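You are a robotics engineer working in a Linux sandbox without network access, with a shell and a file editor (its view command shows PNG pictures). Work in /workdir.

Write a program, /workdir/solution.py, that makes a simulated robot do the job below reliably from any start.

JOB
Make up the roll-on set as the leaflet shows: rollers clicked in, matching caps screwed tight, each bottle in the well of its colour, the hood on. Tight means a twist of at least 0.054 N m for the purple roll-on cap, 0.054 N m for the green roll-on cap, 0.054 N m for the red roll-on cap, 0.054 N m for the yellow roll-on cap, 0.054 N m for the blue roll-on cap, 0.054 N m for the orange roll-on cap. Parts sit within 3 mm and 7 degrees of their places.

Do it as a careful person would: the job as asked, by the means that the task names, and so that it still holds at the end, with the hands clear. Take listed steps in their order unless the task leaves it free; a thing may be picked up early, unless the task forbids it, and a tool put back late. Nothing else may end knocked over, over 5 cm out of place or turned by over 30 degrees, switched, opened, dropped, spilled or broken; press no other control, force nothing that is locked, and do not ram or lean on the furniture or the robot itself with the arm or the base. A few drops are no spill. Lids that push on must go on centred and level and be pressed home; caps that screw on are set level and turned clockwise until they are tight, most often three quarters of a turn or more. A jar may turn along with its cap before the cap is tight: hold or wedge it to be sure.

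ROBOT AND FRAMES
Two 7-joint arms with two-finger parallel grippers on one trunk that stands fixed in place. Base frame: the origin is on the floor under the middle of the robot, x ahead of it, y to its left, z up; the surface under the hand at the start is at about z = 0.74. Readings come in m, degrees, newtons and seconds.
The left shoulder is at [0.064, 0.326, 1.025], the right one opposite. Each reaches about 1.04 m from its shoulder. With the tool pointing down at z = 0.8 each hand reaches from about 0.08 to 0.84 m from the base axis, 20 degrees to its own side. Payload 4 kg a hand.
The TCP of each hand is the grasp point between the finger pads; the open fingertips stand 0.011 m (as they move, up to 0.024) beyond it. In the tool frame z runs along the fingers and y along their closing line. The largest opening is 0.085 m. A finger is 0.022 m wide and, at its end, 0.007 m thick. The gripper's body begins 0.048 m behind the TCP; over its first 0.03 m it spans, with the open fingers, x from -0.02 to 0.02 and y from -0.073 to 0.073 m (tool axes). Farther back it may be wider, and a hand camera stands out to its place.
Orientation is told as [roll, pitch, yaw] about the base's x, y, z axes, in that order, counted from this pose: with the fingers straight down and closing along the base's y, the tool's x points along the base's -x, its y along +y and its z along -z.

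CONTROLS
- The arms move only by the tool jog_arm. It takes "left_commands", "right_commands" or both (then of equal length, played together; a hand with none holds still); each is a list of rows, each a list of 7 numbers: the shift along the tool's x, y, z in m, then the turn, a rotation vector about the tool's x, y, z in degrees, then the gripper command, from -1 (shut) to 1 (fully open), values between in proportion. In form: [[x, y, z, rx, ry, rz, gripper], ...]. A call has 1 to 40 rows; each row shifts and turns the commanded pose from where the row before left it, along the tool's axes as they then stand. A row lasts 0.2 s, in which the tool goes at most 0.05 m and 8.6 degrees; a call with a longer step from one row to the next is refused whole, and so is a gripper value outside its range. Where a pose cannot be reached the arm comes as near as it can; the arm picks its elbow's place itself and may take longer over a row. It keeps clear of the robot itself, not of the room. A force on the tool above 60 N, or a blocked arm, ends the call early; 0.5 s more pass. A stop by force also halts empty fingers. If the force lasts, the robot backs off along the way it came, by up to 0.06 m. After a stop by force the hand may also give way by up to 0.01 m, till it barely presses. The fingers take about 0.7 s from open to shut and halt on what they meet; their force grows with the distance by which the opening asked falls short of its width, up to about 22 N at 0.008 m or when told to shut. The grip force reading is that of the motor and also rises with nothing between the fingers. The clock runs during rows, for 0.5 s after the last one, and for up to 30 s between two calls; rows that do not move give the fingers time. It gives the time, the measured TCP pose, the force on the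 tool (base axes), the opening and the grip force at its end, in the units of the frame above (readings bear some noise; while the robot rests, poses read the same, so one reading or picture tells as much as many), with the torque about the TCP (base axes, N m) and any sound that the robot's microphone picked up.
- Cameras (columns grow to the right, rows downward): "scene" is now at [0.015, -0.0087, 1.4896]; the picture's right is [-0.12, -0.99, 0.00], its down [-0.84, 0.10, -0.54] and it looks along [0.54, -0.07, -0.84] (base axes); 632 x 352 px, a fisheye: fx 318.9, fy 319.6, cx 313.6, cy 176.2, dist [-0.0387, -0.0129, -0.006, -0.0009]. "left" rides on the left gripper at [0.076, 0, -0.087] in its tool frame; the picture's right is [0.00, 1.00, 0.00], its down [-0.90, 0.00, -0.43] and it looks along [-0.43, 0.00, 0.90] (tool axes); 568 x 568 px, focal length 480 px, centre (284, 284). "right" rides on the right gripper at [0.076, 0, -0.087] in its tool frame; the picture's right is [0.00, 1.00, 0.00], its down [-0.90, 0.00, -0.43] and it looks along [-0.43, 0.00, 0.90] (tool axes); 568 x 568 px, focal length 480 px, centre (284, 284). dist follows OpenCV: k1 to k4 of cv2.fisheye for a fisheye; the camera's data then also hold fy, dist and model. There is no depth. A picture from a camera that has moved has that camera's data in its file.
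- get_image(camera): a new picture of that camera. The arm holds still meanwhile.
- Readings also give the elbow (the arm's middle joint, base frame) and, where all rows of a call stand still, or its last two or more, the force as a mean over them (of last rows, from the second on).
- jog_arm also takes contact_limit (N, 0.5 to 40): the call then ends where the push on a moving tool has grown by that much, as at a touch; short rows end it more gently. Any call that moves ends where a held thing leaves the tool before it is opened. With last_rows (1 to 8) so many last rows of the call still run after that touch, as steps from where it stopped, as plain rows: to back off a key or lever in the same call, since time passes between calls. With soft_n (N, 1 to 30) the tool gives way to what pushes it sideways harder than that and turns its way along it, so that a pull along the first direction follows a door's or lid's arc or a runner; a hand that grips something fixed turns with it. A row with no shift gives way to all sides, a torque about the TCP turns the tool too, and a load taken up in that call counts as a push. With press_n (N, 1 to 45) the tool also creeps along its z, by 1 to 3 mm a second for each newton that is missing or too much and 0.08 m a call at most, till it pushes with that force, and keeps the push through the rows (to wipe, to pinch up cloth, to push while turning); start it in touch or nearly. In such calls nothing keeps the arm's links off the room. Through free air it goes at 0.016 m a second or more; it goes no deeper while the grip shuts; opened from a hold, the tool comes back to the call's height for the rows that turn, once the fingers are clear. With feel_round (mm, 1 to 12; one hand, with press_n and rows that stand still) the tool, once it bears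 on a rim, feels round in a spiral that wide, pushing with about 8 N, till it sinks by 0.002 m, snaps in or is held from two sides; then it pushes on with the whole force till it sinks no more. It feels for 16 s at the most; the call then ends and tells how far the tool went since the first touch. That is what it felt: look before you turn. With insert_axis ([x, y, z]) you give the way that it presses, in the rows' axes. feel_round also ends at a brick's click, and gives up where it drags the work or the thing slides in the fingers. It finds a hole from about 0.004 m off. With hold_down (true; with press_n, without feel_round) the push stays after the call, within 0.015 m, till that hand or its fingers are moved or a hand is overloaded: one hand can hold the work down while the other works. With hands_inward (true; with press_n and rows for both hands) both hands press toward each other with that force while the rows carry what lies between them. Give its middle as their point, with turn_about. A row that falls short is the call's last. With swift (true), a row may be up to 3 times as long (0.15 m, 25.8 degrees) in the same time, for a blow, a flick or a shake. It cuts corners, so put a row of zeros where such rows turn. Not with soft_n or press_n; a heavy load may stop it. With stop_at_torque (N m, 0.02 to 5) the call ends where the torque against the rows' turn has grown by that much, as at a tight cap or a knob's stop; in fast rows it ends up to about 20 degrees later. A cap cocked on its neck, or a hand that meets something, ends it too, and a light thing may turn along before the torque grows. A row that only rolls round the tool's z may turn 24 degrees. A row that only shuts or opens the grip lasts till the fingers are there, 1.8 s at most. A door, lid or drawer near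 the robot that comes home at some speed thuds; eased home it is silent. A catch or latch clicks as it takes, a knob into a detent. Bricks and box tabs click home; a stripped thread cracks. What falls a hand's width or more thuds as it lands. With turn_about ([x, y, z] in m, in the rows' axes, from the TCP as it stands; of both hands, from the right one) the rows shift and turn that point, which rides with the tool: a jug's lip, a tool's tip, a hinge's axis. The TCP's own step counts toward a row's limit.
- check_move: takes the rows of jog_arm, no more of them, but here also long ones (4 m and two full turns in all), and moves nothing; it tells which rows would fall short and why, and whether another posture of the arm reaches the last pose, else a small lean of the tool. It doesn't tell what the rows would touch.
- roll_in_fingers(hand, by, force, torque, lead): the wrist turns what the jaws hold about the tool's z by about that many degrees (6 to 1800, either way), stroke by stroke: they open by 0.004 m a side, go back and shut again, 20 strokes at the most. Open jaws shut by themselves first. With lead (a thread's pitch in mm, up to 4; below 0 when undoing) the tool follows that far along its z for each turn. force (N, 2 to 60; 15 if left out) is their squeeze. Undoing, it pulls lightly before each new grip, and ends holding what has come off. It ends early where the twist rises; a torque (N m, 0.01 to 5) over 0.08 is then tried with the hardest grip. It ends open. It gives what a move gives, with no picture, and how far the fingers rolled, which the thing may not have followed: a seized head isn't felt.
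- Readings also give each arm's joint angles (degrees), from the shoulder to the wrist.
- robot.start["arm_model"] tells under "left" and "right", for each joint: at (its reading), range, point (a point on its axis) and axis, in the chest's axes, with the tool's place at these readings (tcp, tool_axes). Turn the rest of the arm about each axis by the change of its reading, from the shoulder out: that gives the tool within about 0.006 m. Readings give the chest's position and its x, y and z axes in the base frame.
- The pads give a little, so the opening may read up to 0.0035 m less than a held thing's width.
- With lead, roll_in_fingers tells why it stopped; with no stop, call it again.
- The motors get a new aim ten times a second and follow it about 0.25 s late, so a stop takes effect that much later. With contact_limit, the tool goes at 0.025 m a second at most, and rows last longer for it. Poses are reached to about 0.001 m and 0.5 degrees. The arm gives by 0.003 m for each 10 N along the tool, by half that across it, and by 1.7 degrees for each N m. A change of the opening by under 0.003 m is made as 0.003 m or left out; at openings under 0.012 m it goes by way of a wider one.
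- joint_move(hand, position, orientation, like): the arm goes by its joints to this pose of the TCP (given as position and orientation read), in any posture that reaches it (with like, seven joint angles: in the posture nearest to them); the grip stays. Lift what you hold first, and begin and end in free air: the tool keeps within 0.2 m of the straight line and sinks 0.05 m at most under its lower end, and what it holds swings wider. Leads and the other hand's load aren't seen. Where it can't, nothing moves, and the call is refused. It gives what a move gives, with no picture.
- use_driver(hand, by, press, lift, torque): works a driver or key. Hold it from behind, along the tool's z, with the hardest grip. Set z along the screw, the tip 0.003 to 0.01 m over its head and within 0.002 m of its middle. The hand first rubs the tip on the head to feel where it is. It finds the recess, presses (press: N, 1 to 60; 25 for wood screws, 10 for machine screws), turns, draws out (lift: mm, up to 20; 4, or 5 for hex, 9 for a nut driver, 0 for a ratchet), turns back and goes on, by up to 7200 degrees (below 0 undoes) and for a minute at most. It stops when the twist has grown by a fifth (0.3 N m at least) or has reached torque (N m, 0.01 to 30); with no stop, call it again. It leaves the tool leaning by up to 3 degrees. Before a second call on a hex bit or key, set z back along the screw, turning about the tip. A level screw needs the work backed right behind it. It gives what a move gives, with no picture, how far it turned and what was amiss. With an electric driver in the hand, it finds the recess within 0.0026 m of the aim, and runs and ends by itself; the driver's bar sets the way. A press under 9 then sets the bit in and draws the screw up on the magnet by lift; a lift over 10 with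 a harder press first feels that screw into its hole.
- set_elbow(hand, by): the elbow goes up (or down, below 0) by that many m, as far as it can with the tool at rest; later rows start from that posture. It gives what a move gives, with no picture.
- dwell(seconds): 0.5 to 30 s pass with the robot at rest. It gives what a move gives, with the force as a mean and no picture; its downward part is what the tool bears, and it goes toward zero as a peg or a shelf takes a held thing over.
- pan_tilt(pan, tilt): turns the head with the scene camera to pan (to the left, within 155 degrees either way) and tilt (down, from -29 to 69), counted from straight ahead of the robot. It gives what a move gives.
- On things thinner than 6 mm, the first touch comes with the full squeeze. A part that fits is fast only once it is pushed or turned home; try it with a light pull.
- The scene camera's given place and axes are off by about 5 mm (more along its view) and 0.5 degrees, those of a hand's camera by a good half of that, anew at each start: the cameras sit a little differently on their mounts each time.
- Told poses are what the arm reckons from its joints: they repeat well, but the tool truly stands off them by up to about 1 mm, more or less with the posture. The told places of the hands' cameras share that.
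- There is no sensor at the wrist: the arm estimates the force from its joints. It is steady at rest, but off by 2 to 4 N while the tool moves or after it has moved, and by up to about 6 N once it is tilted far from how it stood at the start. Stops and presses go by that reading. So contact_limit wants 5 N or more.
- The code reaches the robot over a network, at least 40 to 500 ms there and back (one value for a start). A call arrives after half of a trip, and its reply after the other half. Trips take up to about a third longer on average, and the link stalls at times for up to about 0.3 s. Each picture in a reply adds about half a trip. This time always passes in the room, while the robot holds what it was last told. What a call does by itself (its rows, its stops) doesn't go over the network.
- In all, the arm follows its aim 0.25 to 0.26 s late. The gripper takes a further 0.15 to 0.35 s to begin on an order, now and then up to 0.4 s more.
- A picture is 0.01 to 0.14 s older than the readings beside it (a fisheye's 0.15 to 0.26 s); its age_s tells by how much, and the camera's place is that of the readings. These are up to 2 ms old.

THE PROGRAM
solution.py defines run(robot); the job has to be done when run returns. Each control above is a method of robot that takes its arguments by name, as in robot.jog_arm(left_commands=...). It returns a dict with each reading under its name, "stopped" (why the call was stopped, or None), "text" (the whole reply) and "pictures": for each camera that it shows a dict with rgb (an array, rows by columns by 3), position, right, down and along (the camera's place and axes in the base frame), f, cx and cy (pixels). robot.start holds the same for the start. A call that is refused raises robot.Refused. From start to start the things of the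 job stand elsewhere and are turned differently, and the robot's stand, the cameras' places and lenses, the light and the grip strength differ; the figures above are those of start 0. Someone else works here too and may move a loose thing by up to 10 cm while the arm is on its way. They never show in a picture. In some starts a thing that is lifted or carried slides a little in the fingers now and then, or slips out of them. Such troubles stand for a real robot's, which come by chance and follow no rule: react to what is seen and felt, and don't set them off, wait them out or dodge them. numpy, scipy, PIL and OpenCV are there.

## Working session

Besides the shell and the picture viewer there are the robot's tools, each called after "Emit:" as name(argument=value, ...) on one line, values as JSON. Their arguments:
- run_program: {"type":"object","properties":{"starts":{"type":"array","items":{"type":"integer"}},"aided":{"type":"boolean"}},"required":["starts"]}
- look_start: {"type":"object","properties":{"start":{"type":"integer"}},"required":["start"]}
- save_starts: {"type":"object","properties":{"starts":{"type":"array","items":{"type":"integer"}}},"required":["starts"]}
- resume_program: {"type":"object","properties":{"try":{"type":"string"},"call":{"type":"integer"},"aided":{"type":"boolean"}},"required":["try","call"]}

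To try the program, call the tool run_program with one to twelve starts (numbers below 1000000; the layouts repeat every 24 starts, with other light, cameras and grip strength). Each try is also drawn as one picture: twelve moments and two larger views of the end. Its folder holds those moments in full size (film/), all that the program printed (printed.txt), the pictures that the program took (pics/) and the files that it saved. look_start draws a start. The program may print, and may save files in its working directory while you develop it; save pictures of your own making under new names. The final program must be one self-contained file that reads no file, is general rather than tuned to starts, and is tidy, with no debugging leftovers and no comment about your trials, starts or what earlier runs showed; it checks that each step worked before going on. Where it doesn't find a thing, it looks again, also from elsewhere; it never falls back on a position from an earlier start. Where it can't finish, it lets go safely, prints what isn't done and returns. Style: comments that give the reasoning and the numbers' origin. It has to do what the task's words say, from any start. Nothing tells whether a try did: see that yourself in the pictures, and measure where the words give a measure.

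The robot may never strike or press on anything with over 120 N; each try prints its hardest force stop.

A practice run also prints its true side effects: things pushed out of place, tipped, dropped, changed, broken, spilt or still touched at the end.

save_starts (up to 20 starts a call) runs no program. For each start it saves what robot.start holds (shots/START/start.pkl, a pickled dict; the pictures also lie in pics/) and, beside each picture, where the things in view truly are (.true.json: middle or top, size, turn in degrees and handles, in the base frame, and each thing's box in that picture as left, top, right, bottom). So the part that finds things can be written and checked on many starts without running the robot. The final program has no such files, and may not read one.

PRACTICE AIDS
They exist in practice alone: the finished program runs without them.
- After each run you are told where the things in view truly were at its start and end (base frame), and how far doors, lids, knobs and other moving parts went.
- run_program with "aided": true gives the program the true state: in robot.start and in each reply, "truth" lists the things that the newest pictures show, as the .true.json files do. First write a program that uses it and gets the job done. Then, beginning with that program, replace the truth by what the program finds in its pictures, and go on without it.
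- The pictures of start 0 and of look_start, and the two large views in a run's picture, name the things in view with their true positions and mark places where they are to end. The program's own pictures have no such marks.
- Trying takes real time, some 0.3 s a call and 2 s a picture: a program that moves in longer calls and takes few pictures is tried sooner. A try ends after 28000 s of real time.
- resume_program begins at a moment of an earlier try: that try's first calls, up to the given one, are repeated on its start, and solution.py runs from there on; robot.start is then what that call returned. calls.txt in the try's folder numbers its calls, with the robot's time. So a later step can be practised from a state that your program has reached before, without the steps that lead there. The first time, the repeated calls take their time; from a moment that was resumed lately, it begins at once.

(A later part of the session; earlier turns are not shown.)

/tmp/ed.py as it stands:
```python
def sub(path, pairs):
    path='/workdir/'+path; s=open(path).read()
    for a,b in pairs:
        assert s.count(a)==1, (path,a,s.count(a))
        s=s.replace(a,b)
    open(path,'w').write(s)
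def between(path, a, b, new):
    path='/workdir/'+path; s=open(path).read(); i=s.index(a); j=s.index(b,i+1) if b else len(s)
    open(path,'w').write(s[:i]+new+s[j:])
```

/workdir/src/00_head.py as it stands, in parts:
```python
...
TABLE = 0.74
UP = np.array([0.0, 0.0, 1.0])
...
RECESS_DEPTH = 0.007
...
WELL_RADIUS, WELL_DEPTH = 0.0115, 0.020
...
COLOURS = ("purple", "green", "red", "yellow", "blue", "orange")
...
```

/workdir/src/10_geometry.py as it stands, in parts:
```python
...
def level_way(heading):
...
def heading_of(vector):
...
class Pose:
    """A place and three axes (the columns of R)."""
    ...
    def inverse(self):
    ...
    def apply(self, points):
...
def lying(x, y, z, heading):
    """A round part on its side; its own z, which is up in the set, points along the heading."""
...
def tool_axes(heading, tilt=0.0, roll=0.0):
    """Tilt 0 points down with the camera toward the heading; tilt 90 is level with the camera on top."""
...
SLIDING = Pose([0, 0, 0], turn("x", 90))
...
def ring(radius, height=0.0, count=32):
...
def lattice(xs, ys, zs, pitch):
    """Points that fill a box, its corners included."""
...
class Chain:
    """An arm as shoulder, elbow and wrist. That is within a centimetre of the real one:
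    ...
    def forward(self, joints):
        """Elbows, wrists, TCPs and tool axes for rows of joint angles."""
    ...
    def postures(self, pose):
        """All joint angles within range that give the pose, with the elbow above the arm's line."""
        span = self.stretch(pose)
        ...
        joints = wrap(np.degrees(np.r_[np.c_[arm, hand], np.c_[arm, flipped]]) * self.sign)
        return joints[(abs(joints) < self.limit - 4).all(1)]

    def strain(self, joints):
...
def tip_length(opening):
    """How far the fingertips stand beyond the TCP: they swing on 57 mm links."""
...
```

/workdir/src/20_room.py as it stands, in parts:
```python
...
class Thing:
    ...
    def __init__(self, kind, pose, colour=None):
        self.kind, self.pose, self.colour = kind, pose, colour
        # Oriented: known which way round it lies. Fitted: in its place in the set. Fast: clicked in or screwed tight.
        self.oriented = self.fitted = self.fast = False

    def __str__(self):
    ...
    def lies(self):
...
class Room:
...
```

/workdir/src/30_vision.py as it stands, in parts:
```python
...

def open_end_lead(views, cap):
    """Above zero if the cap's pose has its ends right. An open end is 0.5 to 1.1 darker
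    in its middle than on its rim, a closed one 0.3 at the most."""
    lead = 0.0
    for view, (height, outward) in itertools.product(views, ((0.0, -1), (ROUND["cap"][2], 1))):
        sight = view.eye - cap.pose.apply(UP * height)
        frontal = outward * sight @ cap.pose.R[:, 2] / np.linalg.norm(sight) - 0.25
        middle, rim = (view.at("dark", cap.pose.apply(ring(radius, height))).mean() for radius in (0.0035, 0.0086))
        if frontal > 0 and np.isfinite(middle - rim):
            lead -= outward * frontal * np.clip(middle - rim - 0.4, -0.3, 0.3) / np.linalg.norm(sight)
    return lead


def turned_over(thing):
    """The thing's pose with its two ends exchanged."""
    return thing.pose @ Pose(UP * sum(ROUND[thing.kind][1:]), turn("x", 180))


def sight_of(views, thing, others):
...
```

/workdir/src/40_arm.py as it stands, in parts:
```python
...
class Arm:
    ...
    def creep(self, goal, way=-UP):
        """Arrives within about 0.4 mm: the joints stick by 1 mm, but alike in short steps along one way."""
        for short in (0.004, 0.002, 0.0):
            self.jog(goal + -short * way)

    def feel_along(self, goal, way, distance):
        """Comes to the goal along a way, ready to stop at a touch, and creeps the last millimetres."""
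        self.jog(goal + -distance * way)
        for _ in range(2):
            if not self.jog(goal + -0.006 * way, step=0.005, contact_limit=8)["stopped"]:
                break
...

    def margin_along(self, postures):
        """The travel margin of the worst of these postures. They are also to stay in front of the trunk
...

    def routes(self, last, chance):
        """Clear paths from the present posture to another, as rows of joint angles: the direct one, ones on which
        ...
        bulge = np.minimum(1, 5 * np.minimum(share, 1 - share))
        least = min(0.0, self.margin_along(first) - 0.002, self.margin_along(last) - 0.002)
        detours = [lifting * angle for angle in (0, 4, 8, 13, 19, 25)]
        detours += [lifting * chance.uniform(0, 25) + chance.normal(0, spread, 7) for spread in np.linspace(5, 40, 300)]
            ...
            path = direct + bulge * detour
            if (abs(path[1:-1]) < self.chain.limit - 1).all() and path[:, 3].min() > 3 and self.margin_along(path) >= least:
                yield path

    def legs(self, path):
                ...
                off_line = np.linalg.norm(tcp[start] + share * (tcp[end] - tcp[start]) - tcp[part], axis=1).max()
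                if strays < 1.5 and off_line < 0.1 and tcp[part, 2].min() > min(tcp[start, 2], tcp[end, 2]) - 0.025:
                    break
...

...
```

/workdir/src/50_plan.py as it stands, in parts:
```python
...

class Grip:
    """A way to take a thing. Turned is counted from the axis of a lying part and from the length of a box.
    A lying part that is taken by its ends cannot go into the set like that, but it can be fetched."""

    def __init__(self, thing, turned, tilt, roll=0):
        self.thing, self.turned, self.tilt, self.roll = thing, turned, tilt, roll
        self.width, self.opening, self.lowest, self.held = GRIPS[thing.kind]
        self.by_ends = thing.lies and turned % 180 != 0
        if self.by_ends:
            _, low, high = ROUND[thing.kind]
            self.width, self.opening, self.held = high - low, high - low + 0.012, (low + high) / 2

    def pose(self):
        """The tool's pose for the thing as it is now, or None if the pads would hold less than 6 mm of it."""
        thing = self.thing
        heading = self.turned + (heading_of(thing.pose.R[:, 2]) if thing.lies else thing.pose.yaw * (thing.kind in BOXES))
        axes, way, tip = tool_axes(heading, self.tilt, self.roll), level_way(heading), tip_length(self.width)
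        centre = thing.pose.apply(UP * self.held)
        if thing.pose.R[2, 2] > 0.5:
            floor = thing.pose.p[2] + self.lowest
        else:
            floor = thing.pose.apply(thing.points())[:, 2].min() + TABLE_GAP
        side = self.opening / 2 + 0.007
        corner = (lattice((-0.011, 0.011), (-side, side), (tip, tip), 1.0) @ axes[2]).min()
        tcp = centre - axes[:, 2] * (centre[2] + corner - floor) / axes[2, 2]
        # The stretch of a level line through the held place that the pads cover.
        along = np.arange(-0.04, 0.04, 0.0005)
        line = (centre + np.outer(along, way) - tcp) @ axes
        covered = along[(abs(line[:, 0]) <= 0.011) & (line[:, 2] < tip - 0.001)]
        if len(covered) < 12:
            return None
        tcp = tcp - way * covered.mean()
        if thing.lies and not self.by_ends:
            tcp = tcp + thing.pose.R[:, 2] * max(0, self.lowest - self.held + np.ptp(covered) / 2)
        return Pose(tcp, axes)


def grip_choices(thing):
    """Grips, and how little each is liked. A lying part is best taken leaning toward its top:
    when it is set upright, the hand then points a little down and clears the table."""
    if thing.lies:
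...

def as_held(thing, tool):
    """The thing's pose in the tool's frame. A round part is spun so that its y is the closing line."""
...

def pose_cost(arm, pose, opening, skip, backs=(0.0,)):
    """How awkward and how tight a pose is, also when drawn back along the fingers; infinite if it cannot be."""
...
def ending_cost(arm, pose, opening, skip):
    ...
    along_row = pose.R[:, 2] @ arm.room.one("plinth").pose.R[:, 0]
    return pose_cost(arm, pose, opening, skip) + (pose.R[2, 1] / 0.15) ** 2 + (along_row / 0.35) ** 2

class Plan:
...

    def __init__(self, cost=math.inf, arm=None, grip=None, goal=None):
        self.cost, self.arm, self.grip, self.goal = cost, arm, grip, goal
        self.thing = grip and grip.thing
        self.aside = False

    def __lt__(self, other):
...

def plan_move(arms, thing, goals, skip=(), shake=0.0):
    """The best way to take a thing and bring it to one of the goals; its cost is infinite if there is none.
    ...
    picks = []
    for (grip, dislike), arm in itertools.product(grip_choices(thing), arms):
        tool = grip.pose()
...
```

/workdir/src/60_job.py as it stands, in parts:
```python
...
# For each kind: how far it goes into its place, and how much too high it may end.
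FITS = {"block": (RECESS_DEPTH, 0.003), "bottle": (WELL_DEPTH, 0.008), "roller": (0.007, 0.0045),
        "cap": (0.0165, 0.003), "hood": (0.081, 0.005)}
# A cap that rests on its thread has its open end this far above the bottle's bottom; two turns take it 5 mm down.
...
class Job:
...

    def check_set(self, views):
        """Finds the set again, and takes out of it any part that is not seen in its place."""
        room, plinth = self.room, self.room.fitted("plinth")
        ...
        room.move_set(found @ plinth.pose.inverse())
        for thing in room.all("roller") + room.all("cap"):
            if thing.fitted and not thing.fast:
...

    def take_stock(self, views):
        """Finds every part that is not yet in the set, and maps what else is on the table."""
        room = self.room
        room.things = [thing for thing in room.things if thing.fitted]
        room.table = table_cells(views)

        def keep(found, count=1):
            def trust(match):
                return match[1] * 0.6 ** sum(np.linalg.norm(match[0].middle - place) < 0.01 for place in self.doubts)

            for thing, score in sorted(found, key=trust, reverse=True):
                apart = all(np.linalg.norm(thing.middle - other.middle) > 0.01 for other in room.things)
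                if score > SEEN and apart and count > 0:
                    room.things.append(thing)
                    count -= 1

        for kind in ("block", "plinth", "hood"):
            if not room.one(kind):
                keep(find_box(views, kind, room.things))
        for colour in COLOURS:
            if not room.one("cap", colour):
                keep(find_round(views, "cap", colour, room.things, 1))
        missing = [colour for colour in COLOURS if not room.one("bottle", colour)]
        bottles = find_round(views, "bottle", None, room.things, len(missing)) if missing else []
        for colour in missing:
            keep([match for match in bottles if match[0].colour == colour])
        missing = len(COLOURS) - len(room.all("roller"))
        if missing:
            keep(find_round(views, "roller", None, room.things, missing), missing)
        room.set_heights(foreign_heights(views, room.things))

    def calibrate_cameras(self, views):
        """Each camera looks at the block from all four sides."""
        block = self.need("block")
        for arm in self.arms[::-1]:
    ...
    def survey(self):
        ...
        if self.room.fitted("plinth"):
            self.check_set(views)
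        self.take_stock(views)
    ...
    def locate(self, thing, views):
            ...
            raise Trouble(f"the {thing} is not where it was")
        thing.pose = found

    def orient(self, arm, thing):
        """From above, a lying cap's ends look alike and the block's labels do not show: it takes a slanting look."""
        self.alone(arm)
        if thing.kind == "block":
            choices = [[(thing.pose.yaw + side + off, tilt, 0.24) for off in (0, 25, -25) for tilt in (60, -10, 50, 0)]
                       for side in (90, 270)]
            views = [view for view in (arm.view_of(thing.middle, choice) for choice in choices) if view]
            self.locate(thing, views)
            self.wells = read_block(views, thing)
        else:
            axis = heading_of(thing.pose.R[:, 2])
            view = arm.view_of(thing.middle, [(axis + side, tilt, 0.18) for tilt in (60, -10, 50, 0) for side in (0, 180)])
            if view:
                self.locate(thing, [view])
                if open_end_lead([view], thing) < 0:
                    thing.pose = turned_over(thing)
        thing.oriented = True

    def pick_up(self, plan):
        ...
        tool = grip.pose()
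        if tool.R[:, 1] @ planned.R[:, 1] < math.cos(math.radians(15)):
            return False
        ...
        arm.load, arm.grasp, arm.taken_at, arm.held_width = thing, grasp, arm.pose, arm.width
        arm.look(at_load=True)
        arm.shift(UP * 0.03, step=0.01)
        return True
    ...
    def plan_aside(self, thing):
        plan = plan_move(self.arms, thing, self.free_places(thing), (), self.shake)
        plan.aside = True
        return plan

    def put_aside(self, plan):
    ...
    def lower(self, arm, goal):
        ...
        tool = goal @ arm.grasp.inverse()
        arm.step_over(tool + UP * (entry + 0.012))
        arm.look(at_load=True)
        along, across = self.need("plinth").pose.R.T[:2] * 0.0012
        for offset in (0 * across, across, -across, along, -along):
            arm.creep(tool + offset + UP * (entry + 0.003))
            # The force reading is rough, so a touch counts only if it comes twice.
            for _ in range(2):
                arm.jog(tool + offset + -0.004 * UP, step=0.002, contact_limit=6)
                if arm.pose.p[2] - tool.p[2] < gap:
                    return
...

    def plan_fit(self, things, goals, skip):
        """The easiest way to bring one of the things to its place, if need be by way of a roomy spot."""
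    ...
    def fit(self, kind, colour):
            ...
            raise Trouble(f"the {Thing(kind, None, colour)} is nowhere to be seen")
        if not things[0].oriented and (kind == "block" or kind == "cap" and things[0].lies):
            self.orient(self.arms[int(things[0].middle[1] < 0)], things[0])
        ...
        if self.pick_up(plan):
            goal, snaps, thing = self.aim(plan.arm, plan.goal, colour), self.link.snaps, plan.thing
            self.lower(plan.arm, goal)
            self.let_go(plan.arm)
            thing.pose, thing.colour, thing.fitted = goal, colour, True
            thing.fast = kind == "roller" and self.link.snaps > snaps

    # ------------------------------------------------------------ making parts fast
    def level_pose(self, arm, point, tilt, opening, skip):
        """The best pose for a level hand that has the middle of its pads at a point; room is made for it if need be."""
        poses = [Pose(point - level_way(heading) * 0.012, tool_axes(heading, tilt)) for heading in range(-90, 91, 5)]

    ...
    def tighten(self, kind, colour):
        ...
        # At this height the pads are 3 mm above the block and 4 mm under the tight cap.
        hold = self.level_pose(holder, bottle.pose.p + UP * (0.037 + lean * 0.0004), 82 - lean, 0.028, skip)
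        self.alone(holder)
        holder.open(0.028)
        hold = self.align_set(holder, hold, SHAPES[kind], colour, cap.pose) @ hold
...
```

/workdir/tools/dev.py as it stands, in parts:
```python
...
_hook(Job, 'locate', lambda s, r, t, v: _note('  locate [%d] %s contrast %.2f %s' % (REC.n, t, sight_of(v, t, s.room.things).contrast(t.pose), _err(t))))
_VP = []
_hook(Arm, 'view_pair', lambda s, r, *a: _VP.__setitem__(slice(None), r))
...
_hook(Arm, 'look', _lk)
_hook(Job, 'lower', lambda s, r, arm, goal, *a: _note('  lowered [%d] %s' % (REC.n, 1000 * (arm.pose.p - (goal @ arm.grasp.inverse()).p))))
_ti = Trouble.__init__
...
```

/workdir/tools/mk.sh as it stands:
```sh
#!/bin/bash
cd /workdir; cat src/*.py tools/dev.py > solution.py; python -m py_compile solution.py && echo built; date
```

View /tmp/m.png

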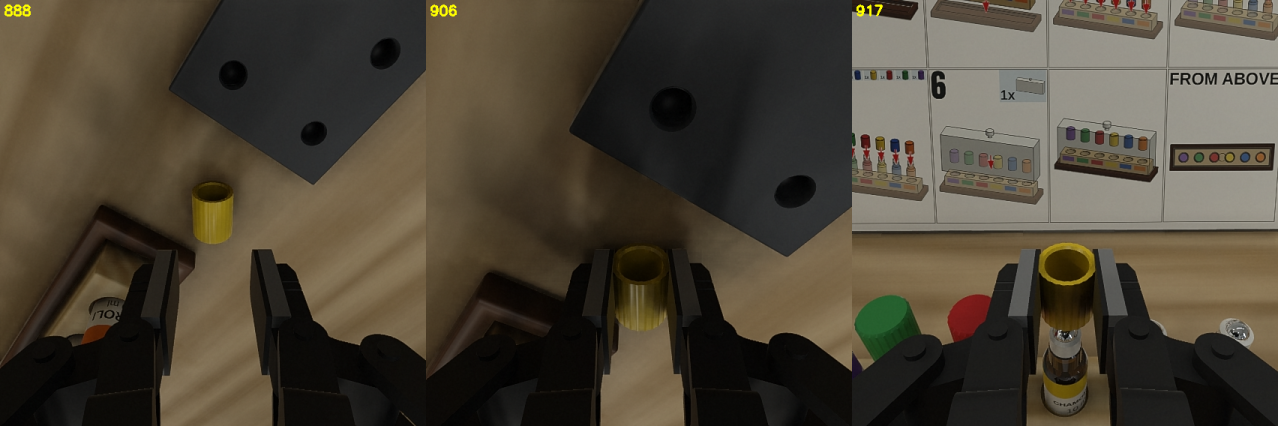

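```bash
cd /workdir; python /tmp/c1.py 021_start10 140 150 | cut -c1-90; cat > /tmp/ce.py <<'E'
exec(open('/workdir/tools/off.py').read())
import re
D=[]
for d in ('021_start2','021_start5','021_start6','021_start10'):
    notes=open(f'runs/{d}/notes.txt').read()
    job=restore(d,0); done=set()
    for m in re.finditer(r'locate \[(\d+)\] (\w+) cap',notes):
        n=int(m[1]); col=m[2]
        for v in views_before(job,n,2):
            T=[t for t in v.truth if t['name']==col+' roll-on cap' and t['tilt']>60]
            if not T or v.n in done or n-v.n>4: continue
            done.add(v.n); t=T[0]; c=np.array(t['centre']); c[2]=TABLE+0.0098
            th=Thing('cap',lying(*(c-level_way(t['yaw'])*0.0125),t['yaw']),col); th.pose=sight_of([v],th,[]).refine(th.pose,0.003,5.0)
            for h,out in ((0,-1),(0.025,1)):
                sight=v.eye-th.pose.apply(UP*h); fr=out*sight@th.pose.R[:,2]/np.linalg.norm(sight)
                if fr>0.2:
                    prof=[np.nanmean(v.at('dark',th.pose.apply(ring(r/1000,h)))) for r in (0,2,4,5.5,7,8,8.6,9.2)]
                    u=np.round(v.project(th.middle)).astype(int); crop=cv2.getRectSubPix(v.rgb,(110,110),(float(u[0]),float(u[1])))
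                    up=th.pose.R.T@UP; a0=math.atan2(up[1],up[0]); A=a0+np.linspace(-0.9,0.9,15)
                    arc=lambda r,z: th.pose.apply(np.c_[r*np.cos(A),r*np.sin(A),z+0*A])
                    side=np.nanmedian([v.at('dark',arc(0.0098,h-out*z)) for z in (0.003,0.006,0.009)])
                    D.append((h==0,fr,col,np.round(np.array(prof)-side,2),crop,open_end_lead([v],th)))
D.sort(key=lambda x:(x[0],x[1]))
for x in D[::2]: print('open  ' if x[0] else 'closed','%.2f %-6s'%x[1:3],x[3],'%.2f'%x[5])
sheet([x[4] for x in D],12)
E
OMP_NUM_THREADS=1 python /tmp/ce.py 2>&1 | grep -v Warn
```

```text
140 2 goal [ 0.6242 -0.0962  0.8005] err mm [-0.6  0.1 -0.2] ang [-0.2 -0.4 -0. ]  
141 2 goal [ 0.6242 -0.0962  0.7985] err mm [-0.1 -0.1 -0.8] ang [-0.   0.1 -0. ]  
142 2 goal [ 0.6242 -0.0962  0.7965] err mm [-0.  -0.1  0. ] ang [-0.   0.1 -0. ]  
143 9 goal [ 0.6242 -0.0962  0.7825] err mm [0.6 0.3 7.2] ang [0.1 0.1 0.1] 6 stop
144 5 goal [ 0.6242 -0.0962  0.7825] err mm [0.6 0.2 7.2] ang [0.1 0.1 0.1] 6 stop
145 4 goal [ 0.6248 -0.096   0.7977] err mm [-0.8 -0.3 -0.3] ang [-0.1 -0.  -0.1]  
146 2 goal [ 0.6254 -0.0962  0.8005] err mm [ 0.4 -0.3  0.2] ang [-0.   0.1 -0. ]  
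147 2 goal [ 0.6254 -0.0962  0.7985] err mm [ 0.5  0.1 -0.6] ang [-0.2 -0.4 -0. ]  
148 2 goal [ 0.6254 -0.0962  0.7965] err mm [-0.5  0.5 -0.1] ang [-0.1  0.1 -0. ]  
149 8 goal [ 0.6254 -0.0962  0.7825] err mm [0.4 0.3 7.2] ang [ 0. -0.  0.] 6 stop
150 5 goal [ 0.6254 -0.0962  0.7825] err mm [0.3 0.1 7.1] ang [0.1 0.  0. ] 6 stop

closed 0.32 purple [0.65 0.65 0.65 0.65 0.63 0.59 0.54 0.46] 0.11
closed 0.40 blue   [0.69 0.7  0.71 0.73 0.72 0.65 0.55 0.41] 0.18
closed 0.49 purple [0.81 0.79 0.8  0.81 0.82 0.76 0.62 0.45] 0.28
closed 0.50 purple [0.82 0.84 0.84 0.84 0.85 0.79 0.65 0.46] 0.27
closed 0.50 red    [0.7  0.72 0.74 0.76 0.78 0.74 0.63 0.46] 0.37
closed 0.50 purple [0.46 0.44 0.45 0.46 0.47 0.45 0.39 0.3 ] 0.37
closed 0.50 orange [0.68 0.68 0.68 0.7  0.7  0.67 0.58 0.45] 0.38
closed 0.50 red    [0.69 0.66 0.68 0.69 0.7  0.67 0.55 0.37] 0.35
closed 0.51 green  [0.7  0.7  0.71 0.73 0.73 0.65 0.56 0.44] 0.33
closed 0.51 green  [0.59 0.62 0.63 0.65 0.66 0.59 0.5  0.37] 0.35
closed 0.52 green  [0.41 0.42 0.43 0.44 0.44 0.38 0.33 0.25] 0.39
closed 0.52 green  [0.49 0.53 0.52 0.54 0.56 0.52 0.4  0.21] 0.38
closed 0.53 red    [0.67 0.69 0.68 0.69 0.71 0.69 0.57 0.35] 0.49
closed 0.54 purple [0.65 0.71 0.7  0.72 0.7  0.61 0.56 0.5 ] 0.43
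open   0.23 yellow [0.21 0.21 0.21 0.21 0.21 0.22 0.23 0.24] 0.00
open   0.27 yellow [-0.18 -0.18 -0.17 -0.18 -0.17 -0.18 -0.18 -0.18] -0.01
open   0.32 red    [1.27 1.27 1.27 1.16 0.85 0.53 0.41 0.32] 0.10
open   0.51 yellow [1.57 1.57 1.56 1.53 1.3  1.01 0.9  0.83] 0.34
open   0.52 green  [1.44 1.49 1.48 1.51 1.29 1.02 0.8  0.49] 0.00
open   0.52 red    [1.48 1.52 1.54 1.53 1.2  0.76 0.62 0.53] 0.46
open   0.52 blue   [2.1  1.98 1.87 1.77 1.35 0.9  0.75 0.62] 0.47
open   0.53 red    [1.12 1.13 1.16 1.11 0.83 0.49 0.4  0.37] 0.48
open   0.54 purple [1.55 1.6  1.55 1.52 1.16 0.63 0.46 0.38] 0.49
```

View /tmp/m.png

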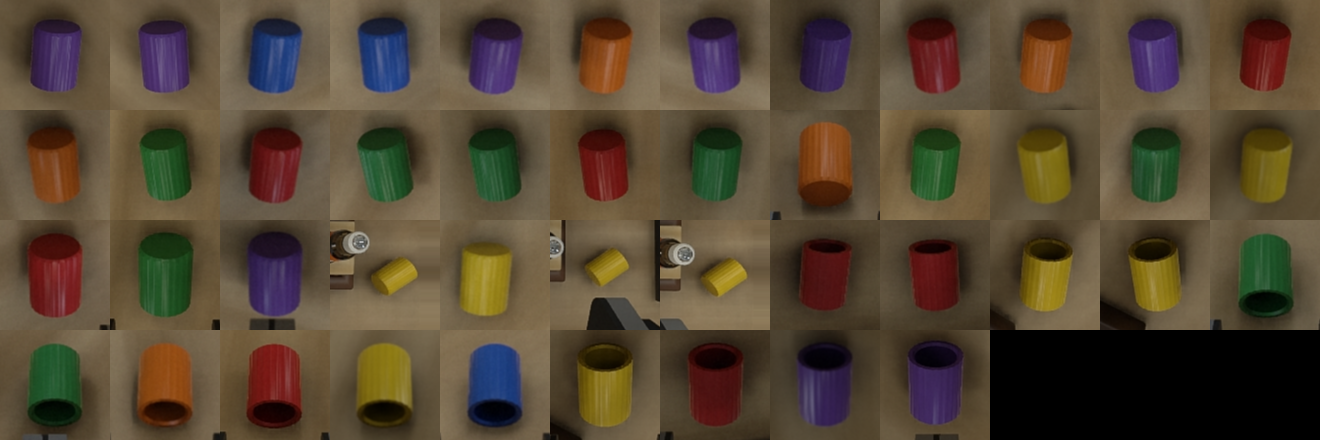

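```bash
cd /workdir; cat > /tmp/d4.py <<'E'
exec(open('/workdir/tools/off.py').read())
job=restore('021_start6',888); v=view(job,888); th=job.room.one('cap','yellow'); print(th.pose.p,heading_of(th.pose.R[:,2]))
job.locate(th,[v]); print(th.pose.p,heading_of(th.pose.R[:,2]),open_end_lead([v],th),[ (t['centre'],t['yaw']) for t in v.truth if t['name']=='yellow roll-on cap'])
for h in (0,0.025): print([round(float(np.nanmean(v.at('dark',th.pose.apply(ring(r/1000,h))))),2) for r in (0,2,3.5,5.5,7,8,8.6,9.2)])
u=v.project(th.middle); crop=lambda im: cv2.getRectSubPix(im,(110,110),(float(u[0]),float(u[1])))
sheet([crop(draw(v,SHAPES['cap'],th.pose)),crop(grey(v.cue('yellow'))),crop(grey(v.cue('dark'),-0.5,1.5))],3,scale=3)
E
OMP_NUM_THREADS=1 python /tmp/d4.py
```

```text
[ 0.7219 -0.227   0.7498] 124.40564255710066
[ 0.7219 -0.2278  0.7498] 124.27879068618076 -0.1401490319145271 [([0.715, -0.217, 0.75], 124.0)]
[1.13, 1.12, 1.14, 1.19, 1.07, 0.94, 0.83, 0.78]
[-0.07, -0.07, -0.05, -0.01, 0.01, 0.02, 0.03, 0.05]
```

View /tmp/m.png

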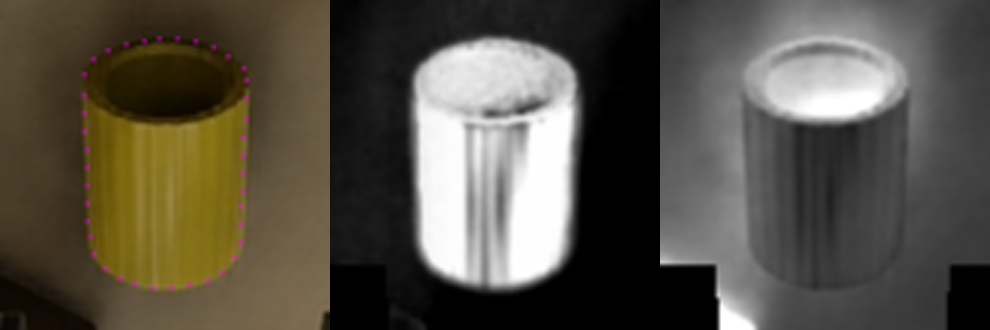

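```bash
cd /workdir; python - <<'E'
exec(open('/tmp/ed.py').read())
between('src/30_vision.py','def open_end_lead','def turned_over','''def open_end_lead(views, cap):
    """Above zero if the cap's pose has its ends right; a close, slanting view adds up to about 0.5.
    An open end is darker in its middle than on its rim, and far darker than the cap's side."""
    lead, radius = 0.0, ROUND["cap"][0]
    for view, (height, outward) in itertools.product(views, ((0.0, -1), (ROUND["cap"][2], 1))):
        sight = cap.pose.inverse().apply(view.eye) - UP * height
        frontal = outward * sight[2] / np.linalg.norm(sight) - 0.25
        side = [level_way(heading_of(sight) + a) * radius + UP * (height - outward * 0.006) for a in range(-50, 51, 10)]
        middle, rim, side = (np.percentile(view.at("dark", cap.pose.apply(np.array(points))), share) for points, share
                             in ((ring(0.0035, height), 75), (ring(0.0082, height), 40), (side, 50)))
        # This sum is 0.6 at the most for a closed end, and 1 at the least for an open one.
        hollow = middle - rim + (middle - side) / 2
        if frontal > 0 and np.isfinite(hollow):
            lead -= outward * frontal * np.clip(hollow - 0.8, -0.3, 0.3) / np.linalg.norm(sight)
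    return lead


''')
s=open('src/30_vision.py').read()
open('/tmp/vis_dbg.py','w').write(s[s.index('def open_end_lead'):s.index('def turned_over')].replace("            lead -=","            H.append((outward,frontal,hollow)); lead -="))
E
cat > /tmp/ce.py <<'E'
exec(open('/workdir/tools/off.py').read()); exec(open('/tmp/vis_dbg.py').read())
import re
H=[]; HH=[]
for d in ('021_start2','021_start5','021_start6','021_start10'):
    notes=open(f'runs/{d}/notes.txt').read()
    job=restore(d,0); done=set()
    for m in re.finditer(r'locate \[(\d+)\] (\w+) cap',notes):
        n=int(m[1]); col=m[2]
        for v in views_before(job,n,2):
            T=[t for t in v.truth if t['name']==col+' roll-on cap' and t['tilt']>60]
            if not T or v.n in done or n-v.n>4: continue
            done.add(v.n); t=T[0]; c=np.array(t['centre']); c[2]=TABLE+0.0098
            th=Thing('cap',lying(*(c-level_way(t['yaw'])*0.0125),t['yaw']),col); th.pose=sight_of([v],th,[]).refine(th.pose,0.003,5.0); open_end_lead([v],th)
for o in (1,-1): print('closed' if o==1 else 'open',' '.join('%.2f(%.1f)'%(h,f+.25) for oo,f,h in sorted(H,key=lambda x:x[2]) if oo==o))
E
OMP_NUM_THREADS=1 python /tmp/ce.py 2>&1 | grep -v Warn
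```

```text
closed 0.26(0.5) 0.28(0.5) 0.32(0.5) 0.32(0.5) 0.33(0.5) 0.35(0.5) 0.36(0.5) 0.38(0.5) 0.38(0.5) 0.40(0.5) 0.41(0.5) 0.43(0.5) 0.43(0.5) 0.44(0.5) 0.45(0.5) 0.45(0.5) 0.49(0.5) 0.50(0.3) 0.50(0.4) 0.50(0.5) 0.50(0.5) 0.51(0.3) 0.54(0.4) 0.54(0.5) 0.55(0.5) 0.58(0.5) 0.59(0.5)
open -0.00(0.3) 0.45(0.3) 1.09(0.5) 1.40(0.5) 1.46(0.5) 1.48(0.5) 1.58(0.3) 1.59(0.5) 1.61(0.3) 1.72(0.5) 1.78(0.5) 1.81(0.5) 2.07(0.5) 2.13(0.5) 2.19(0.5)
```

```bash
cd /workdir; for s in 2 5 6 9 10; do echo == $s; python - runs/021_start$s/notes.txt <<'E'
import re,sys
out=[];cur=None
for l in open(sys.argv[1]):
    m=re.match(r'fit (\w+) (\w+)',l)
    if m: cur=m[1][:2]+m[2][:1]; first=None
    m=re.search(r'inhand.*shift \[(.*?)\] spin (\S+) \| err \[(.*?)\].*tilt (\d+)',l)
    if m:
        e=[float(x) for x in m[3].split()]
        if first is None: first=e
        elif abs(e[1])<20: out.append('%s(%.0f,%.0f,%.0f;t%s)'%(cur,*e,m[4]))
    m=re.search(r'lowered.*\[([^\]]*)\]$',l)
    if m and out: out[-1]+='%.0f'%float(m[1].split()[2])
print(' '.join(out[:22]))
E
done
```

```text
== 2
blN(-0,-0,1;t0)1 bop(0,-0,-1;t0)-1 bog(0,-0,-0;t0)-0 bor(0,0,-1;t1)0 boy(1,-0,-0;t0)-0 bob(0,-0,0;t0)0 boo(1,-1,1;t0)0 rop(0,-0,0;t0)1 rog(-0,-0,0;t0)2 ror(0,-0,-0;t0)1 roy(0,-0,-0;t0)1 rob(-0,0,1;t0)2 roo(-1,0,0;t0)0 cap(1,-0,1;t0)0 cag(0,0,2;t1)1 car(0,-0,0;t0)-0 cay(0,0,1;t1)1 cab(1,0,0;t0)-0 cao(2,-1,1;t0)-0
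== 5
blN(0,0,1;t0)0 bop(-0,1,1;t0)0 bog(-0,0,0;t0)-0 bor(-1,1,0;t0)-0 boy(0,1,0;t0)0 bob(-0,0,-0;t0)-0 boo(0,1,1;t0)0 rop(1,0,-0;t0)1 rog(1,0,1;t1)2 ror(0,0,0;t0)1 roy(0,-0,0;t0)2 rob(0,-0,1;t0)2 roo(-0,-0,1;t0)2 cap(-0,0,1;t0)0 cag(0,0,0;t0)0 car(-0,0,-0;t1)001 cao(-0,0,1;t0)1
== 6
blN(0,0,1;t0)1 bop(-0,-0,-0;t0)-0 bog(0,-0,1;t0)1 bor(0,0,-0;t1)0 boy(0,-0,-0;t0)0 bob(0,0,-0;t1)0 boo(-0,0,-1;t0)-0 rop(-0,-0,1;t1)1 rog(0,-0,0;t1)1 ror(-0,-1,0;t0)1 roy(-0,-0,0;t1)2 rob(0,-0,1;t1)1 roo(0,-1,0;t0)1 cap(0,-1,0;t0)0 cag(-0,-0,-1;t0)-1 car(-0,-0,-1;t0)-1 cay(-1,0,2;t180) cay(0,-0,1;t179) cay(0,-0,1;t180) cay(0,-1,1;t179) cay(-0,-1,1;t180)
== 9
blN(0,-0,1;t0)1 bop(-0,2,-0;t1)-0 bog(-0,-1,1;t0)0 bor(-0,1,0;t0)1 boy(0,1,1;t0)0 bob(0,0,0;t0)-0 boo(-0,1,0;t1)0 rop(0,-0,1;t0)2 rog(-0,0,1;t0)3 ror(-0,-0,1;t0)4 roy(0,-0,1;t2)
== 10
blN(-0,0,3;t0) blN(-1,-0,-0;t0)-0 bop(1,0,3;t0)3 bog(0,1,-1;t1)-0 bor(0,1,-0;t0)-0 boy(-1,0,0;t0)0 bob(-0,-0,1;t0)1 boo(-1,1,1;t1)0 rop(-1,1,-0;t0)1 rog(-0,1,1;t0)2 ror(0,1,1;t0)2 roy(-1,0,-0;t0)2 rob(0,-1,2;t0)3 roo(1,-0,2;t0)4
```

```bash
cd /workdir; cat > /tmp/d5.py <<'E'
exec(open('/workdir/tools/off.py').read())
rows=[]
for d in sorted(glob.glob('runs/02[01]_*')):
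    d=d[5:]; L=readlog(d); ch={n:Chain(L[0][2],n) for n in ('left','right')}
    for i,(n,k,r) in enumerate(L):
        if n!='joint_move': continue
        h=k['hand']; e,w,t,a=ch[h].forward(k['like']); P=np.vstack([np.linspace(e[0],w[0],5),np.linspace(w[0],t[0],5)]); m=np.hypot(P[:,0],P[:,1]); j=m.argmin()
        rows.append((m[j],isinstance(r,str),j,P[j]))
rows.sort(key=lambda r:r[0]); last=None
for m,ref,j,p in rows[:400]:
    key=(round(m,2),ref,round(p[2],1),round(abs(p[1]),1))
    if key not in globals().setdefault('S',set()) and m<0.24: S.add(key); print('%.3f'%m,'REF' if ref else 'ok ',j,np.round(p,2))
E
OMP_NUM_THREADS=1 python /tmp/d5.py | head -50
```

```text
0.005 REF 1 [0.   0.01 1.2 ]
0.010 ok  4 [ 0.01 -0.    1.14]
0.016 REF 1 [ 0.01 -0.01  1.23]
0.017 REF 0 [-0.02  0.    1.27]
0.021 ok  4 [ 0.01 -0.02  1.16]
0.025 ok  4 [ 0.02 -0.02  1.04]
0.025 ok  4 [ 0.02 -0.02  1.04]
0.025 ok  4 [ 0.01 -0.02  1.16]
0.027 REF 4 [ 0.01 -0.02  1.  ]
0.033 REF 0 [ 0.03 -0.02  1.31]
0.036 ok  4 [ 0.02 -0.03  1.11]
0.036 REF 0 [ 0.04 -0.01  1.29]
0.036 ok  4 [0.04 0.   1.  ]
0.037 REF 6 [ 0.04 -0.01  1.11]
0.037 ok  4 [ 0.01 -0.04  1.24]
0.045 REF 0 [ 0.03 -0.03  1.32]
0.047 ok  4 [ 0.03 -0.04  1.13]
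0.047 ok  1 [ 0.05 -0.01  1.24]
0.048 ok  0 [ 0.05 -0.01  1.3 ]
0.051 REF 1 [ 0.01 -0.05  1.28]
0.056 REF 0 [ 0.01 -0.05  1.34]
0.056 ok  1 [ 0.05 -0.01  1.24]
0.063 REF 1 [ 0.04 -0.05  1.3 ]
0.065 ok  1 [ 0.03 -0.06  1.31]
0.066 REF 0 [ 0.02 -0.06  1.35]
0.066 ok  4 [ 0.06 -0.01  1.05]
0.066 ok  0 [ 0.06 -0.02  1.31]
0.075 ok  4 [ 0.08 -0.01  1.03]
0.076 ok  2 [ 0.06 -0.04  1.26]
0.077 ok  2 [ 0.05 -0.06  1.27]
0.084 ok  0 [ 0.05 -0.07  1.36]
0.086 ok  3 [ 0.08 -0.02  1.15]
0.087 ok  4 [0.09 0.01 1.08]
0.089 ok  2 [ 0.06 -0.07  1.29]
0.096 ok  1 [ 0.07 -0.06  1.32]
0.103 ok  0 [ 0.07 -0.07  1.36]
0.108 ok  0 [ 0.08 -0.08  1.36]
0.109 ok  1 [ 0.08 -0.08  1.33]
0.114 REF 2 [ 0.09 -0.07  1.29]
0.115 ok  2 [ 0.09 -0.07  1.29]
0.117 ok  0 [ 0.08 -0.09  1.37]
0.121 ok  0 [ 0.11 -0.05  1.2 ]
0.127 ok  3 [ 0.11 -0.07  1.29]
0.144 ok  0 [ 0.02 -0.14  1.4 ]
0.145 ok  0 [ 0.01 -0.14  1.4 ]
0.147 ok  3 [ 0.13 -0.07  1.27]
0.155 ok  0 [ 0.05 -0.15  1.4 ]
0.156 ok  3 [ 0.14 -0.06  1.29]
0.157 ok  0 [-0.03  0.15  1.39]
0.165 ok  0 [-0.03  0.16  1.4 ]
```

```bash
cd /workdir; python - <<'E'
exec(open('/tmp/ed.py').read())
sub('src/10_geometry.py',[
('''        return joints[(abs(joints) < self.limit - 4).all(1)]
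''','''        clear = np.tile(self.off_trunk(elbow, wrist, pose.p) > 0.015, 2)
        return joints[clear & (abs(joints) < self.limit - 4).all(1)]

    @staticmethod
    def off_trunk(elbow, wrist, tcp):
        """How far the forearm and the hand keep outside a column that takes in the trunk and the head."""
        limbs = np.array(np.broadcast_arrays(elbow, (elbow + wrist) / 2, wrist, (wrist + tcp) / 2, tcp))
        return np.hypot(limbs[..., 0] + 0.07, limbs[..., 1]).min(0) - 0.135
'''),
('"""All joint angles within range that give the pose, with the elbow above the arm\'s line."""','"""All joint angles within range that give the pose, with the elbow above the arm\'s line and off the trunk."""'),
])
A='src/40_arm.py'
between(A,'    def margin_along(','    def routes(','''    def margins_along(self, postures):
        """By how much the worst of these postures keeps each rule of travel: it has room, is off the trunk,
        stays over the table and not far above it, and holds an open bottle or a box about upright."""
        elbow, wrist, tcp, axes = self.chain.forward(postures)
        upright = self.load and self.load.kind in ("bottle", "block", "hood") and not self.load.lies
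        yield self.chain.off_trunk(elbow, wrist, tcp).min()
        yield min(tcp[:, 0].min() - 0.25, 0.55 - abs(tcp[:, 1] - self.side * 0.05).max())
        yield TABLE + (0.4 if self.load else 0.6) - tcp[:, 2].max()
        yield (axes @ self.grasp.R[:, 2])[:, 2].min() - 0.8 if upright else 0.0
        yield self.travel_margin((self.skin() @ axes.transpose(0, 2, 1) + tcp[:, None]).reshape(-1, 3))

''')
sub(A,[
('''        least = min(0.0, self.margin_along(first) - 0.002, self.margin_along(last) - 0.002)
''','''        least = [min(0.0, margin - 0.004) for margin in self.margins_along([first, last])]
'''),
('''            if (abs(path[1:-1]) < self.chain.limit - 1).all() and path[:, 3].min() > 3 and self.margin_along(path) >= least:
                yield path
''','''            in_range = (abs(path[1:-1]) < self.chain.limit - 1).all() and path[:, 3].min() > 3
            if in_range and all(margin >= bound for margin, bound in zip(self.margins_along(path), least)):
                yield path
'''),
('''                if strays < 1.5 and off_line < 0.1 and tcp''','''                if strays < 1.5 and off_line < 0.06 and tcp'''),
('''        for short in (0.004, 0.002, 0.0):
            self.jog(goal + -short * way)
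''','''        for short in (0.004, 0.002, 0.0):
            self.jog(goal + -short * way)
        # The ends of the block show an error in the hand's heading too.
        points = self.grasp.apply(self.load.points()) if self.load else np.zeros((1, 3))
        for _ in range(4):
            if np.linalg.norm(np.cross(self.pose.apply(points) - goal.apply(points), way), axis=1).max() > 0.0007:
                self.jog(goal)
'''),
('Arrives within about 0.4 mm: the joints stick by 1 mm, but alike in short steps along one way.','Arrives within 0.7 mm across the way: the joints stick by 1 mm, but alike in short steps along one way.'),
])
P='src/50_plan.py'
between(P,'class Grip:','def as_held','''class Grip:
    """A way to take a thing. Turned is counted from the axis of a lying part and from the length of a box.
    A grip that only fetches a thing need not leave it free to go into the set."""

    def __init__(self, thing, fetch, turned, tilt, roll=0):
        self.thing, self.fetch, self.turned, self.tilt, self.roll = thing, fetch, turned, tilt, roll
        self.width, self.opening, self.lowest, self.held = GRIPS[thing.kind]
        if thing.lies and turned % 180:
            _, low, high = ROUND[thing.kind]
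            self.width, self.opening, self.held = high - low, high - low + 0.012, (low + high) / 2

    def pose(self):
        """The tool's pose for the thing as it is now, or None if the pads would hold too little of it."""
        thing = self.thing
        heading = self.turned + (heading_of(thing.pose.R[:, 2]) if thing.lies else thing.pose.yaw * (thing.kind in BOXES))
        axes, way, tip = tool_axes(heading, self.tilt, self.roll), level_way(heading), tip_length(self.width)
        centre = thing.pose.apply(UP * self.held)
        if thing.pose.R[2, 2] > 0.5:
            floor = thing.pose.p[2] + self.lowest
        else:
            floor = thing.pose.apply(thing.points())[:, 2].min() + TABLE_GAP
        side = self.opening / 2 + 0.007
        corner = (lattice((-0.011, 0.011), (-side, side), (tip, tip), 1.0) @ axes[2]).min()
        tcp = centre - axes[:, 2] * (centre[2] + corner - floor) / axes[2, 2]
        # The stretch of a level line through the held place that the pads cover.
        along = np.arange(-0.04, 0.04, 0.0005)
        line = (centre + np.outer(along, way) - tcp) @ axes
        covered = along[(abs(line[:, 0]) <= 0.011) & (line[:, 2] < tip - 0.001)]
        if len(covered) < 12:
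            return None
        if thing.lies and not self.fetch:
            tcp = tcp + thing.pose.R[:, 2] * (self.lowest - self.held + 0.011 / abs(axes[:, 0] @ way))
        else:
            tcp = tcp - way * covered.mean()
        return Pose(tcp, axes) if (centre - tcp) @ axes[:, 2] < tip - 0.002 else None


def grip_choices(thing, fetch):
    """Grips, and how little each is liked. A lying part is best taken leaning toward its top: when it is set
    upright, the hand then points a little down and clears the table. The pads reach less far round it
    for that, which the thin roller can spare least. A part that is hemmed in can be fetched by its ends."""
    if thing.lies:
        best = -3 if fetch or thing.kind == "roller" else -12
        for turned, lean, roll in itertools.product((0, 90, 180, 270) if fetch else (0, 180),
                                                    (-40, -30, -20, -12, -7, -3, 0, 10, 20, 30, 40), (0, 5, -5, 9, -9)):
            dislike = ((lean - best) / 12) ** 2 + (roll / 3) ** 2 + 4 * (turned % 180 > 0)
            yield Grip(thing, fetch, turned, lean if turned < 180 else -lean, roll), dislike
    elif thing.kind == "block":
        for turned, tilt in itertools.product((0, 180), range(-40, 41, 10)):
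            yield Grip(thing, fetch, turned, tilt), (tilt / 15) ** 2
    else:
        for turned, tilt in itertools.product(range(0, 360, 15), range(0, 61, 10)):
            yield Grip(thing, fetch, turned, tilt), (tilt / 15) ** 2


''')
sub(P,[
('return pose_cost(arm, pose, opening, skip) + (pose','return pose_cost(arm, pose, opening, skip, (0.0, 0.06)) + (pose'),
('def pose_cost(arm, pose, opening, skip, backs=(0.0,)):','def pose_cost(arm, pose, opening, skip, backs):'),
('def __init__(self, cost=math.inf, arm=None, grip=None, goal=None):','def __init__(self, cost=math.inf, arm=None, grip=None, goal=None):'),
('''        self.aside = False
''','''        self.aside = grip and grip.fetch
'''),
('def plan_move(arms, thing, goals, skip=(), shake=0.0):','def plan_move(arms, thing, goals, skip, shake, fetch=False):'),
('grip_choices(thing), arms)','grip_choices(thing, fetch), arms)'),
])
sub('src/20_room.py',[
('''        # Oriented: known which way round it lies. Fitted: in its place in the set. Fast: clicked in or screwed tight.
        self.oriented = self.fitted = self.fast = False
''','''        # How surely it is known which way round the part lies.
        self.lead = 0.0
        # Fitted: in its place in the set. Fast: clicked in or screwed tight.
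        self.fitted = self.fast = False
'''),
])
J='src/60_job.py'
sub(J,[
('''        plan = plan_move(self.arms, thing, self.free_places(thing), (), self.shake)
        plan.aside = True
        return plan
''','''        return plan_move(self.arms, thing, self.free_places(thing), (), self.shake, fetch=True)
'''),
('''FITS = {"block": (RECESS_DEPTH, 0.003), "bottle": (WELL_DEPTH, 0.008), "roller": (0.007, 0.0045),
        "cap": (0.0165, 0.003), "hood": (0.081, 0.005)}''','''# The latter allows for a part that has slid down in the fingers by 3 mm.
FITS = {"block": (RECESS_DEPTH, 0.0055), "bottle": (WELL_DEPTH, 0.012), "roller": (0.007, 0.0057),
        "cap": (0.0165, 0.006), "hood": (0.081, 0.01)}'''),
('''        arm.look(at_load=True)
        arm.shift(UP * 0.03''','''        arm.shift(UP * 0.03'''),
('''        thing.pose = found

''','''        thing.pose = found
        if thing.kind == "cap":
            self.weigh_ends(thing, open_end_lead(views, thing))

    @staticmethod
    def weigh_ends(cap, lead):
        """Adds what a view says about a cap's ends to what was known, and turns its pose over if that tips the scale."""
        cap.lead += lead
        if cap.lead < 0:
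            cap.pose, cap.lead = turned_over(cap), -cap.lead

'''),
('''            self.wells = read_block(views, thing)
        else:
            axis = heading_of(thing.pose.R[:, 2])
            view = arm.view_of(thing.middle, [(axis + side, tilt, 0.18) for tilt in (60, -10, 50, 0) for side in (0, 180)])
            if view:
                self.locate(thing, [view])
                if open_end_lead([view], thing) < 0:
                    thing.pose = turned_over(thing)
        thing.oriented = True
''','''            self.wells, thing.lead = read_block(views, thing), 1.0
        else:
            axis = heading_of(thing.pose.R[:, 2])
            view = arm.view_of(thing.middle, [(axis + side, tilt, 0.18) for tilt in (-5, 55, 5, 45) for side in (0, 180)])
            if view:
                self.locate(thing, [view])
'''),
('if not things[0].oriented and (kind','if things[0].lead < 0.1 and (kind'),
('''        if tool.R[:, 1] @ planned.R[:, 1] < math.cos(math.radians(15)):''','''        if tool is None or tool.R[:, 1] @ planned.R[:, 1] < math.cos(math.radians(15)):'''),
('''        arm.step_over(tool + UP * (entry + 0.012))
        arm.look(at_load=True)
        along, across = self.need("plinth").pose.R.T[:2] * 0.0012
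        for offset in (0 * across, across, -across, along, -along):
''','''        along, across = self.need("plinth").pose.R.T[:2] * 0.0012
        for count, offset in enumerate((0 * across, across, -across, along, -along, 0 * across)):
            # A block that stops half way may have one end on the rim, unless it stops so wherever it is tried.
            allowed = gap / 2 if arm.load.kind == "block" and count < 5 else gap
'''),
('if arm.pose.p[2] - tool.p[2] < gap:','if arm.pose.p[2] - tool.p[2] < allowed:'),
('''            goal, snaps, thing = self.aim(plan.arm, plan.goal, colour), self.link.snaps, plan.thing
            self.lower(plan.arm, goal)
            self.let_go(plan.arm)
            thing.pose, thing.colour, thing.fitted = goal, colour, True
            thing.fast = kind == "roller" and self.link.snaps > snaps
''','''            self.set_in(plan.arm, self.aim(plan.arm, plan.goal, colour), colour)
'''),
('''    def plan_fit(self''','''    def set_in(self, arm, goal, colour):
        thing, snaps = arm.load, self.link.snaps
        arm.step_over(goal @ arm.grasp.inverse() + UP * (FITS[thing.kind][0] + 0.012))
        if thing.kind == "cap":
            # Held upright, a cap shows the camera its top in full light: that settles which end is up.
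            lead = open_end_lead([arm.look(at_load=True)], Thing("cap", SLIDING @ arm.grasp))
            if lead < -0.3:
                self.put_down(arm, arm.taken_at)
                return self.weigh_ends(thing, -thing.lead - 2)
        self.lower(arm, goal)
        self.let_go(arm)
        thing.pose, thing.colour, thing.fitted = goal, colour, True
        thing.fast = thing.kind == "roller" and self.link.snaps > snaps

    def plan_fit(self'''),
('level_way(heading) * 0.012, tool_axes','level_way(heading) * 0.017, tool_axes'),
('"""The best pose for a level hand that has the middle of its pads at a point; room is made for it if need be."""','"""The best pose for a level hand that has a point 7 mm behind its fingertips, where the fingers are thin\n        enough to go between the bottles. Room is made for it if need be."""'),
('82 - lean, 0.028, skip)','82 - lean, 0.027, skip)'),('holder.open(0.028)','holder.open(0.027)'),
])
between(J,'        for thing in room.all("roller") + room.all("cap"):','    def take_stock','''
    def missed(self, views):
        """The parts that are not seen at their places in the set."""
        for thing in self.room.things:
            if thing.fitted and thing.kind in ROUND:
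                near = facing(views, thing.middle, 6)
                if thing.kind == "bottle":
                    colour, shown = label_colour(near, thing)
                    seen = colour == thing.colour and shown > 0.05
                else:
                    sighting = sight_of(near[:4], thing, [])
                    seen = thing.fast or sighting.contrast(sighting.refine(thing.pose, 0.003, 0.0)) > SEEN * 0.6
                if not seen:
                    yield thing

''')
sub(J,[('"""Finds the set again, and takes out of it any part that is not seen in its place."""','"""Finds the set again."""'),
('def check_set(','def find_set('),('self.check_set(views)','self.find_set(views)')])
between(J,'    def take_stock','    def calibrate_cameras','''    def take_stock(self, views):
        """Finds every part that is not in the set, and maps what else is on the table.
        A part that is missed in the set counts as out of it only if it is found elsewhere."""
        room = self.room
        room.things = [thing for thing in room.things if thing.fitted]
        room.table = table_cells(views)
        missed = list(self.missed(views))

        def trust(match):
            return match[1] * 0.6 ** sum(np.linalg.norm(match[0].middle - place) < 0.01 for place in self.doubts)

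        def keep(find, kind, colour=None, count=1):
            wanted = count - len(room.all(kind, colour))
            doubtful = [thing for thing in missed if thing in room.all(kind, colour)]
            for thing, score in sorted(find(wanted + len(doubtful)) if wanted or doubtful else [], key=trust, reverse=True):
                apart = all(np.linalg.norm(thing.middle - other.middle) > 0.01 for other in room.things)
                if score > SEEN and apart and thing.colour == colour and wanted + len(doubtful) > 0:
                    room.things.append(thing)
                    wanted -= 1
                    if wanted < 0:
                        room.things.remove(doubtful.pop())
                        wanted = 0

        for kind in ("block", "plinth", "hood"):
            keep(lambda _: find_box(views, kind, room.things), kind)
        for colour in COLOURS:
            keep(lambda count: find_round(views, "cap", colour, room.things, count), "cap", colour)
        bottles = functools.cache(lambda: find_round(views, "bottle", None, room.things, 7 - len(room.all("bottle"))))
        for colour in COLOURS:
            keep(lambda _: bottles(), "bottle", colour)
        keep(lambda count: find_round(views, "roller", None, room.things, count), "roller", count=len(COLOURS))
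        room.set_heights(foreign_heights(views, room.things))

''')
sub('tools/dev.py',[
("_hook(Job, 'lower', lambda","_hook(Job, 'missed', before=lambda s, v: _note('  missed %s' % [str(t) for t in _missed(s, v)]))\n_hook(Job, 'weigh_ends_', None) if 0 else None\n_hook(Job, 'lower', before=lambda s, arm, *a: arm.load.kind == 'cap' or arm.look(at_load=True))\n_hook(Job, 'lower', lambda"),
("_VP = []","_VP = []; _missed = Job.missed\n_oel = open_end_lead\ndef open_end_lead(views, cap):\n    r = _oel(views, cap)\n    if len(views) < 3: _note('  lead %.2f' % r)\n    return r"),
])
s=open('tools/dev.py').read().replace("_hook(Job, 'weigh_ends_', None) if 0 else None\n","");open('tools/dev.py','w').write(s)
E
tools/mk.sh; python --version
```

```text
built
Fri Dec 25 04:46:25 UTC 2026
Python 3.13.15
```

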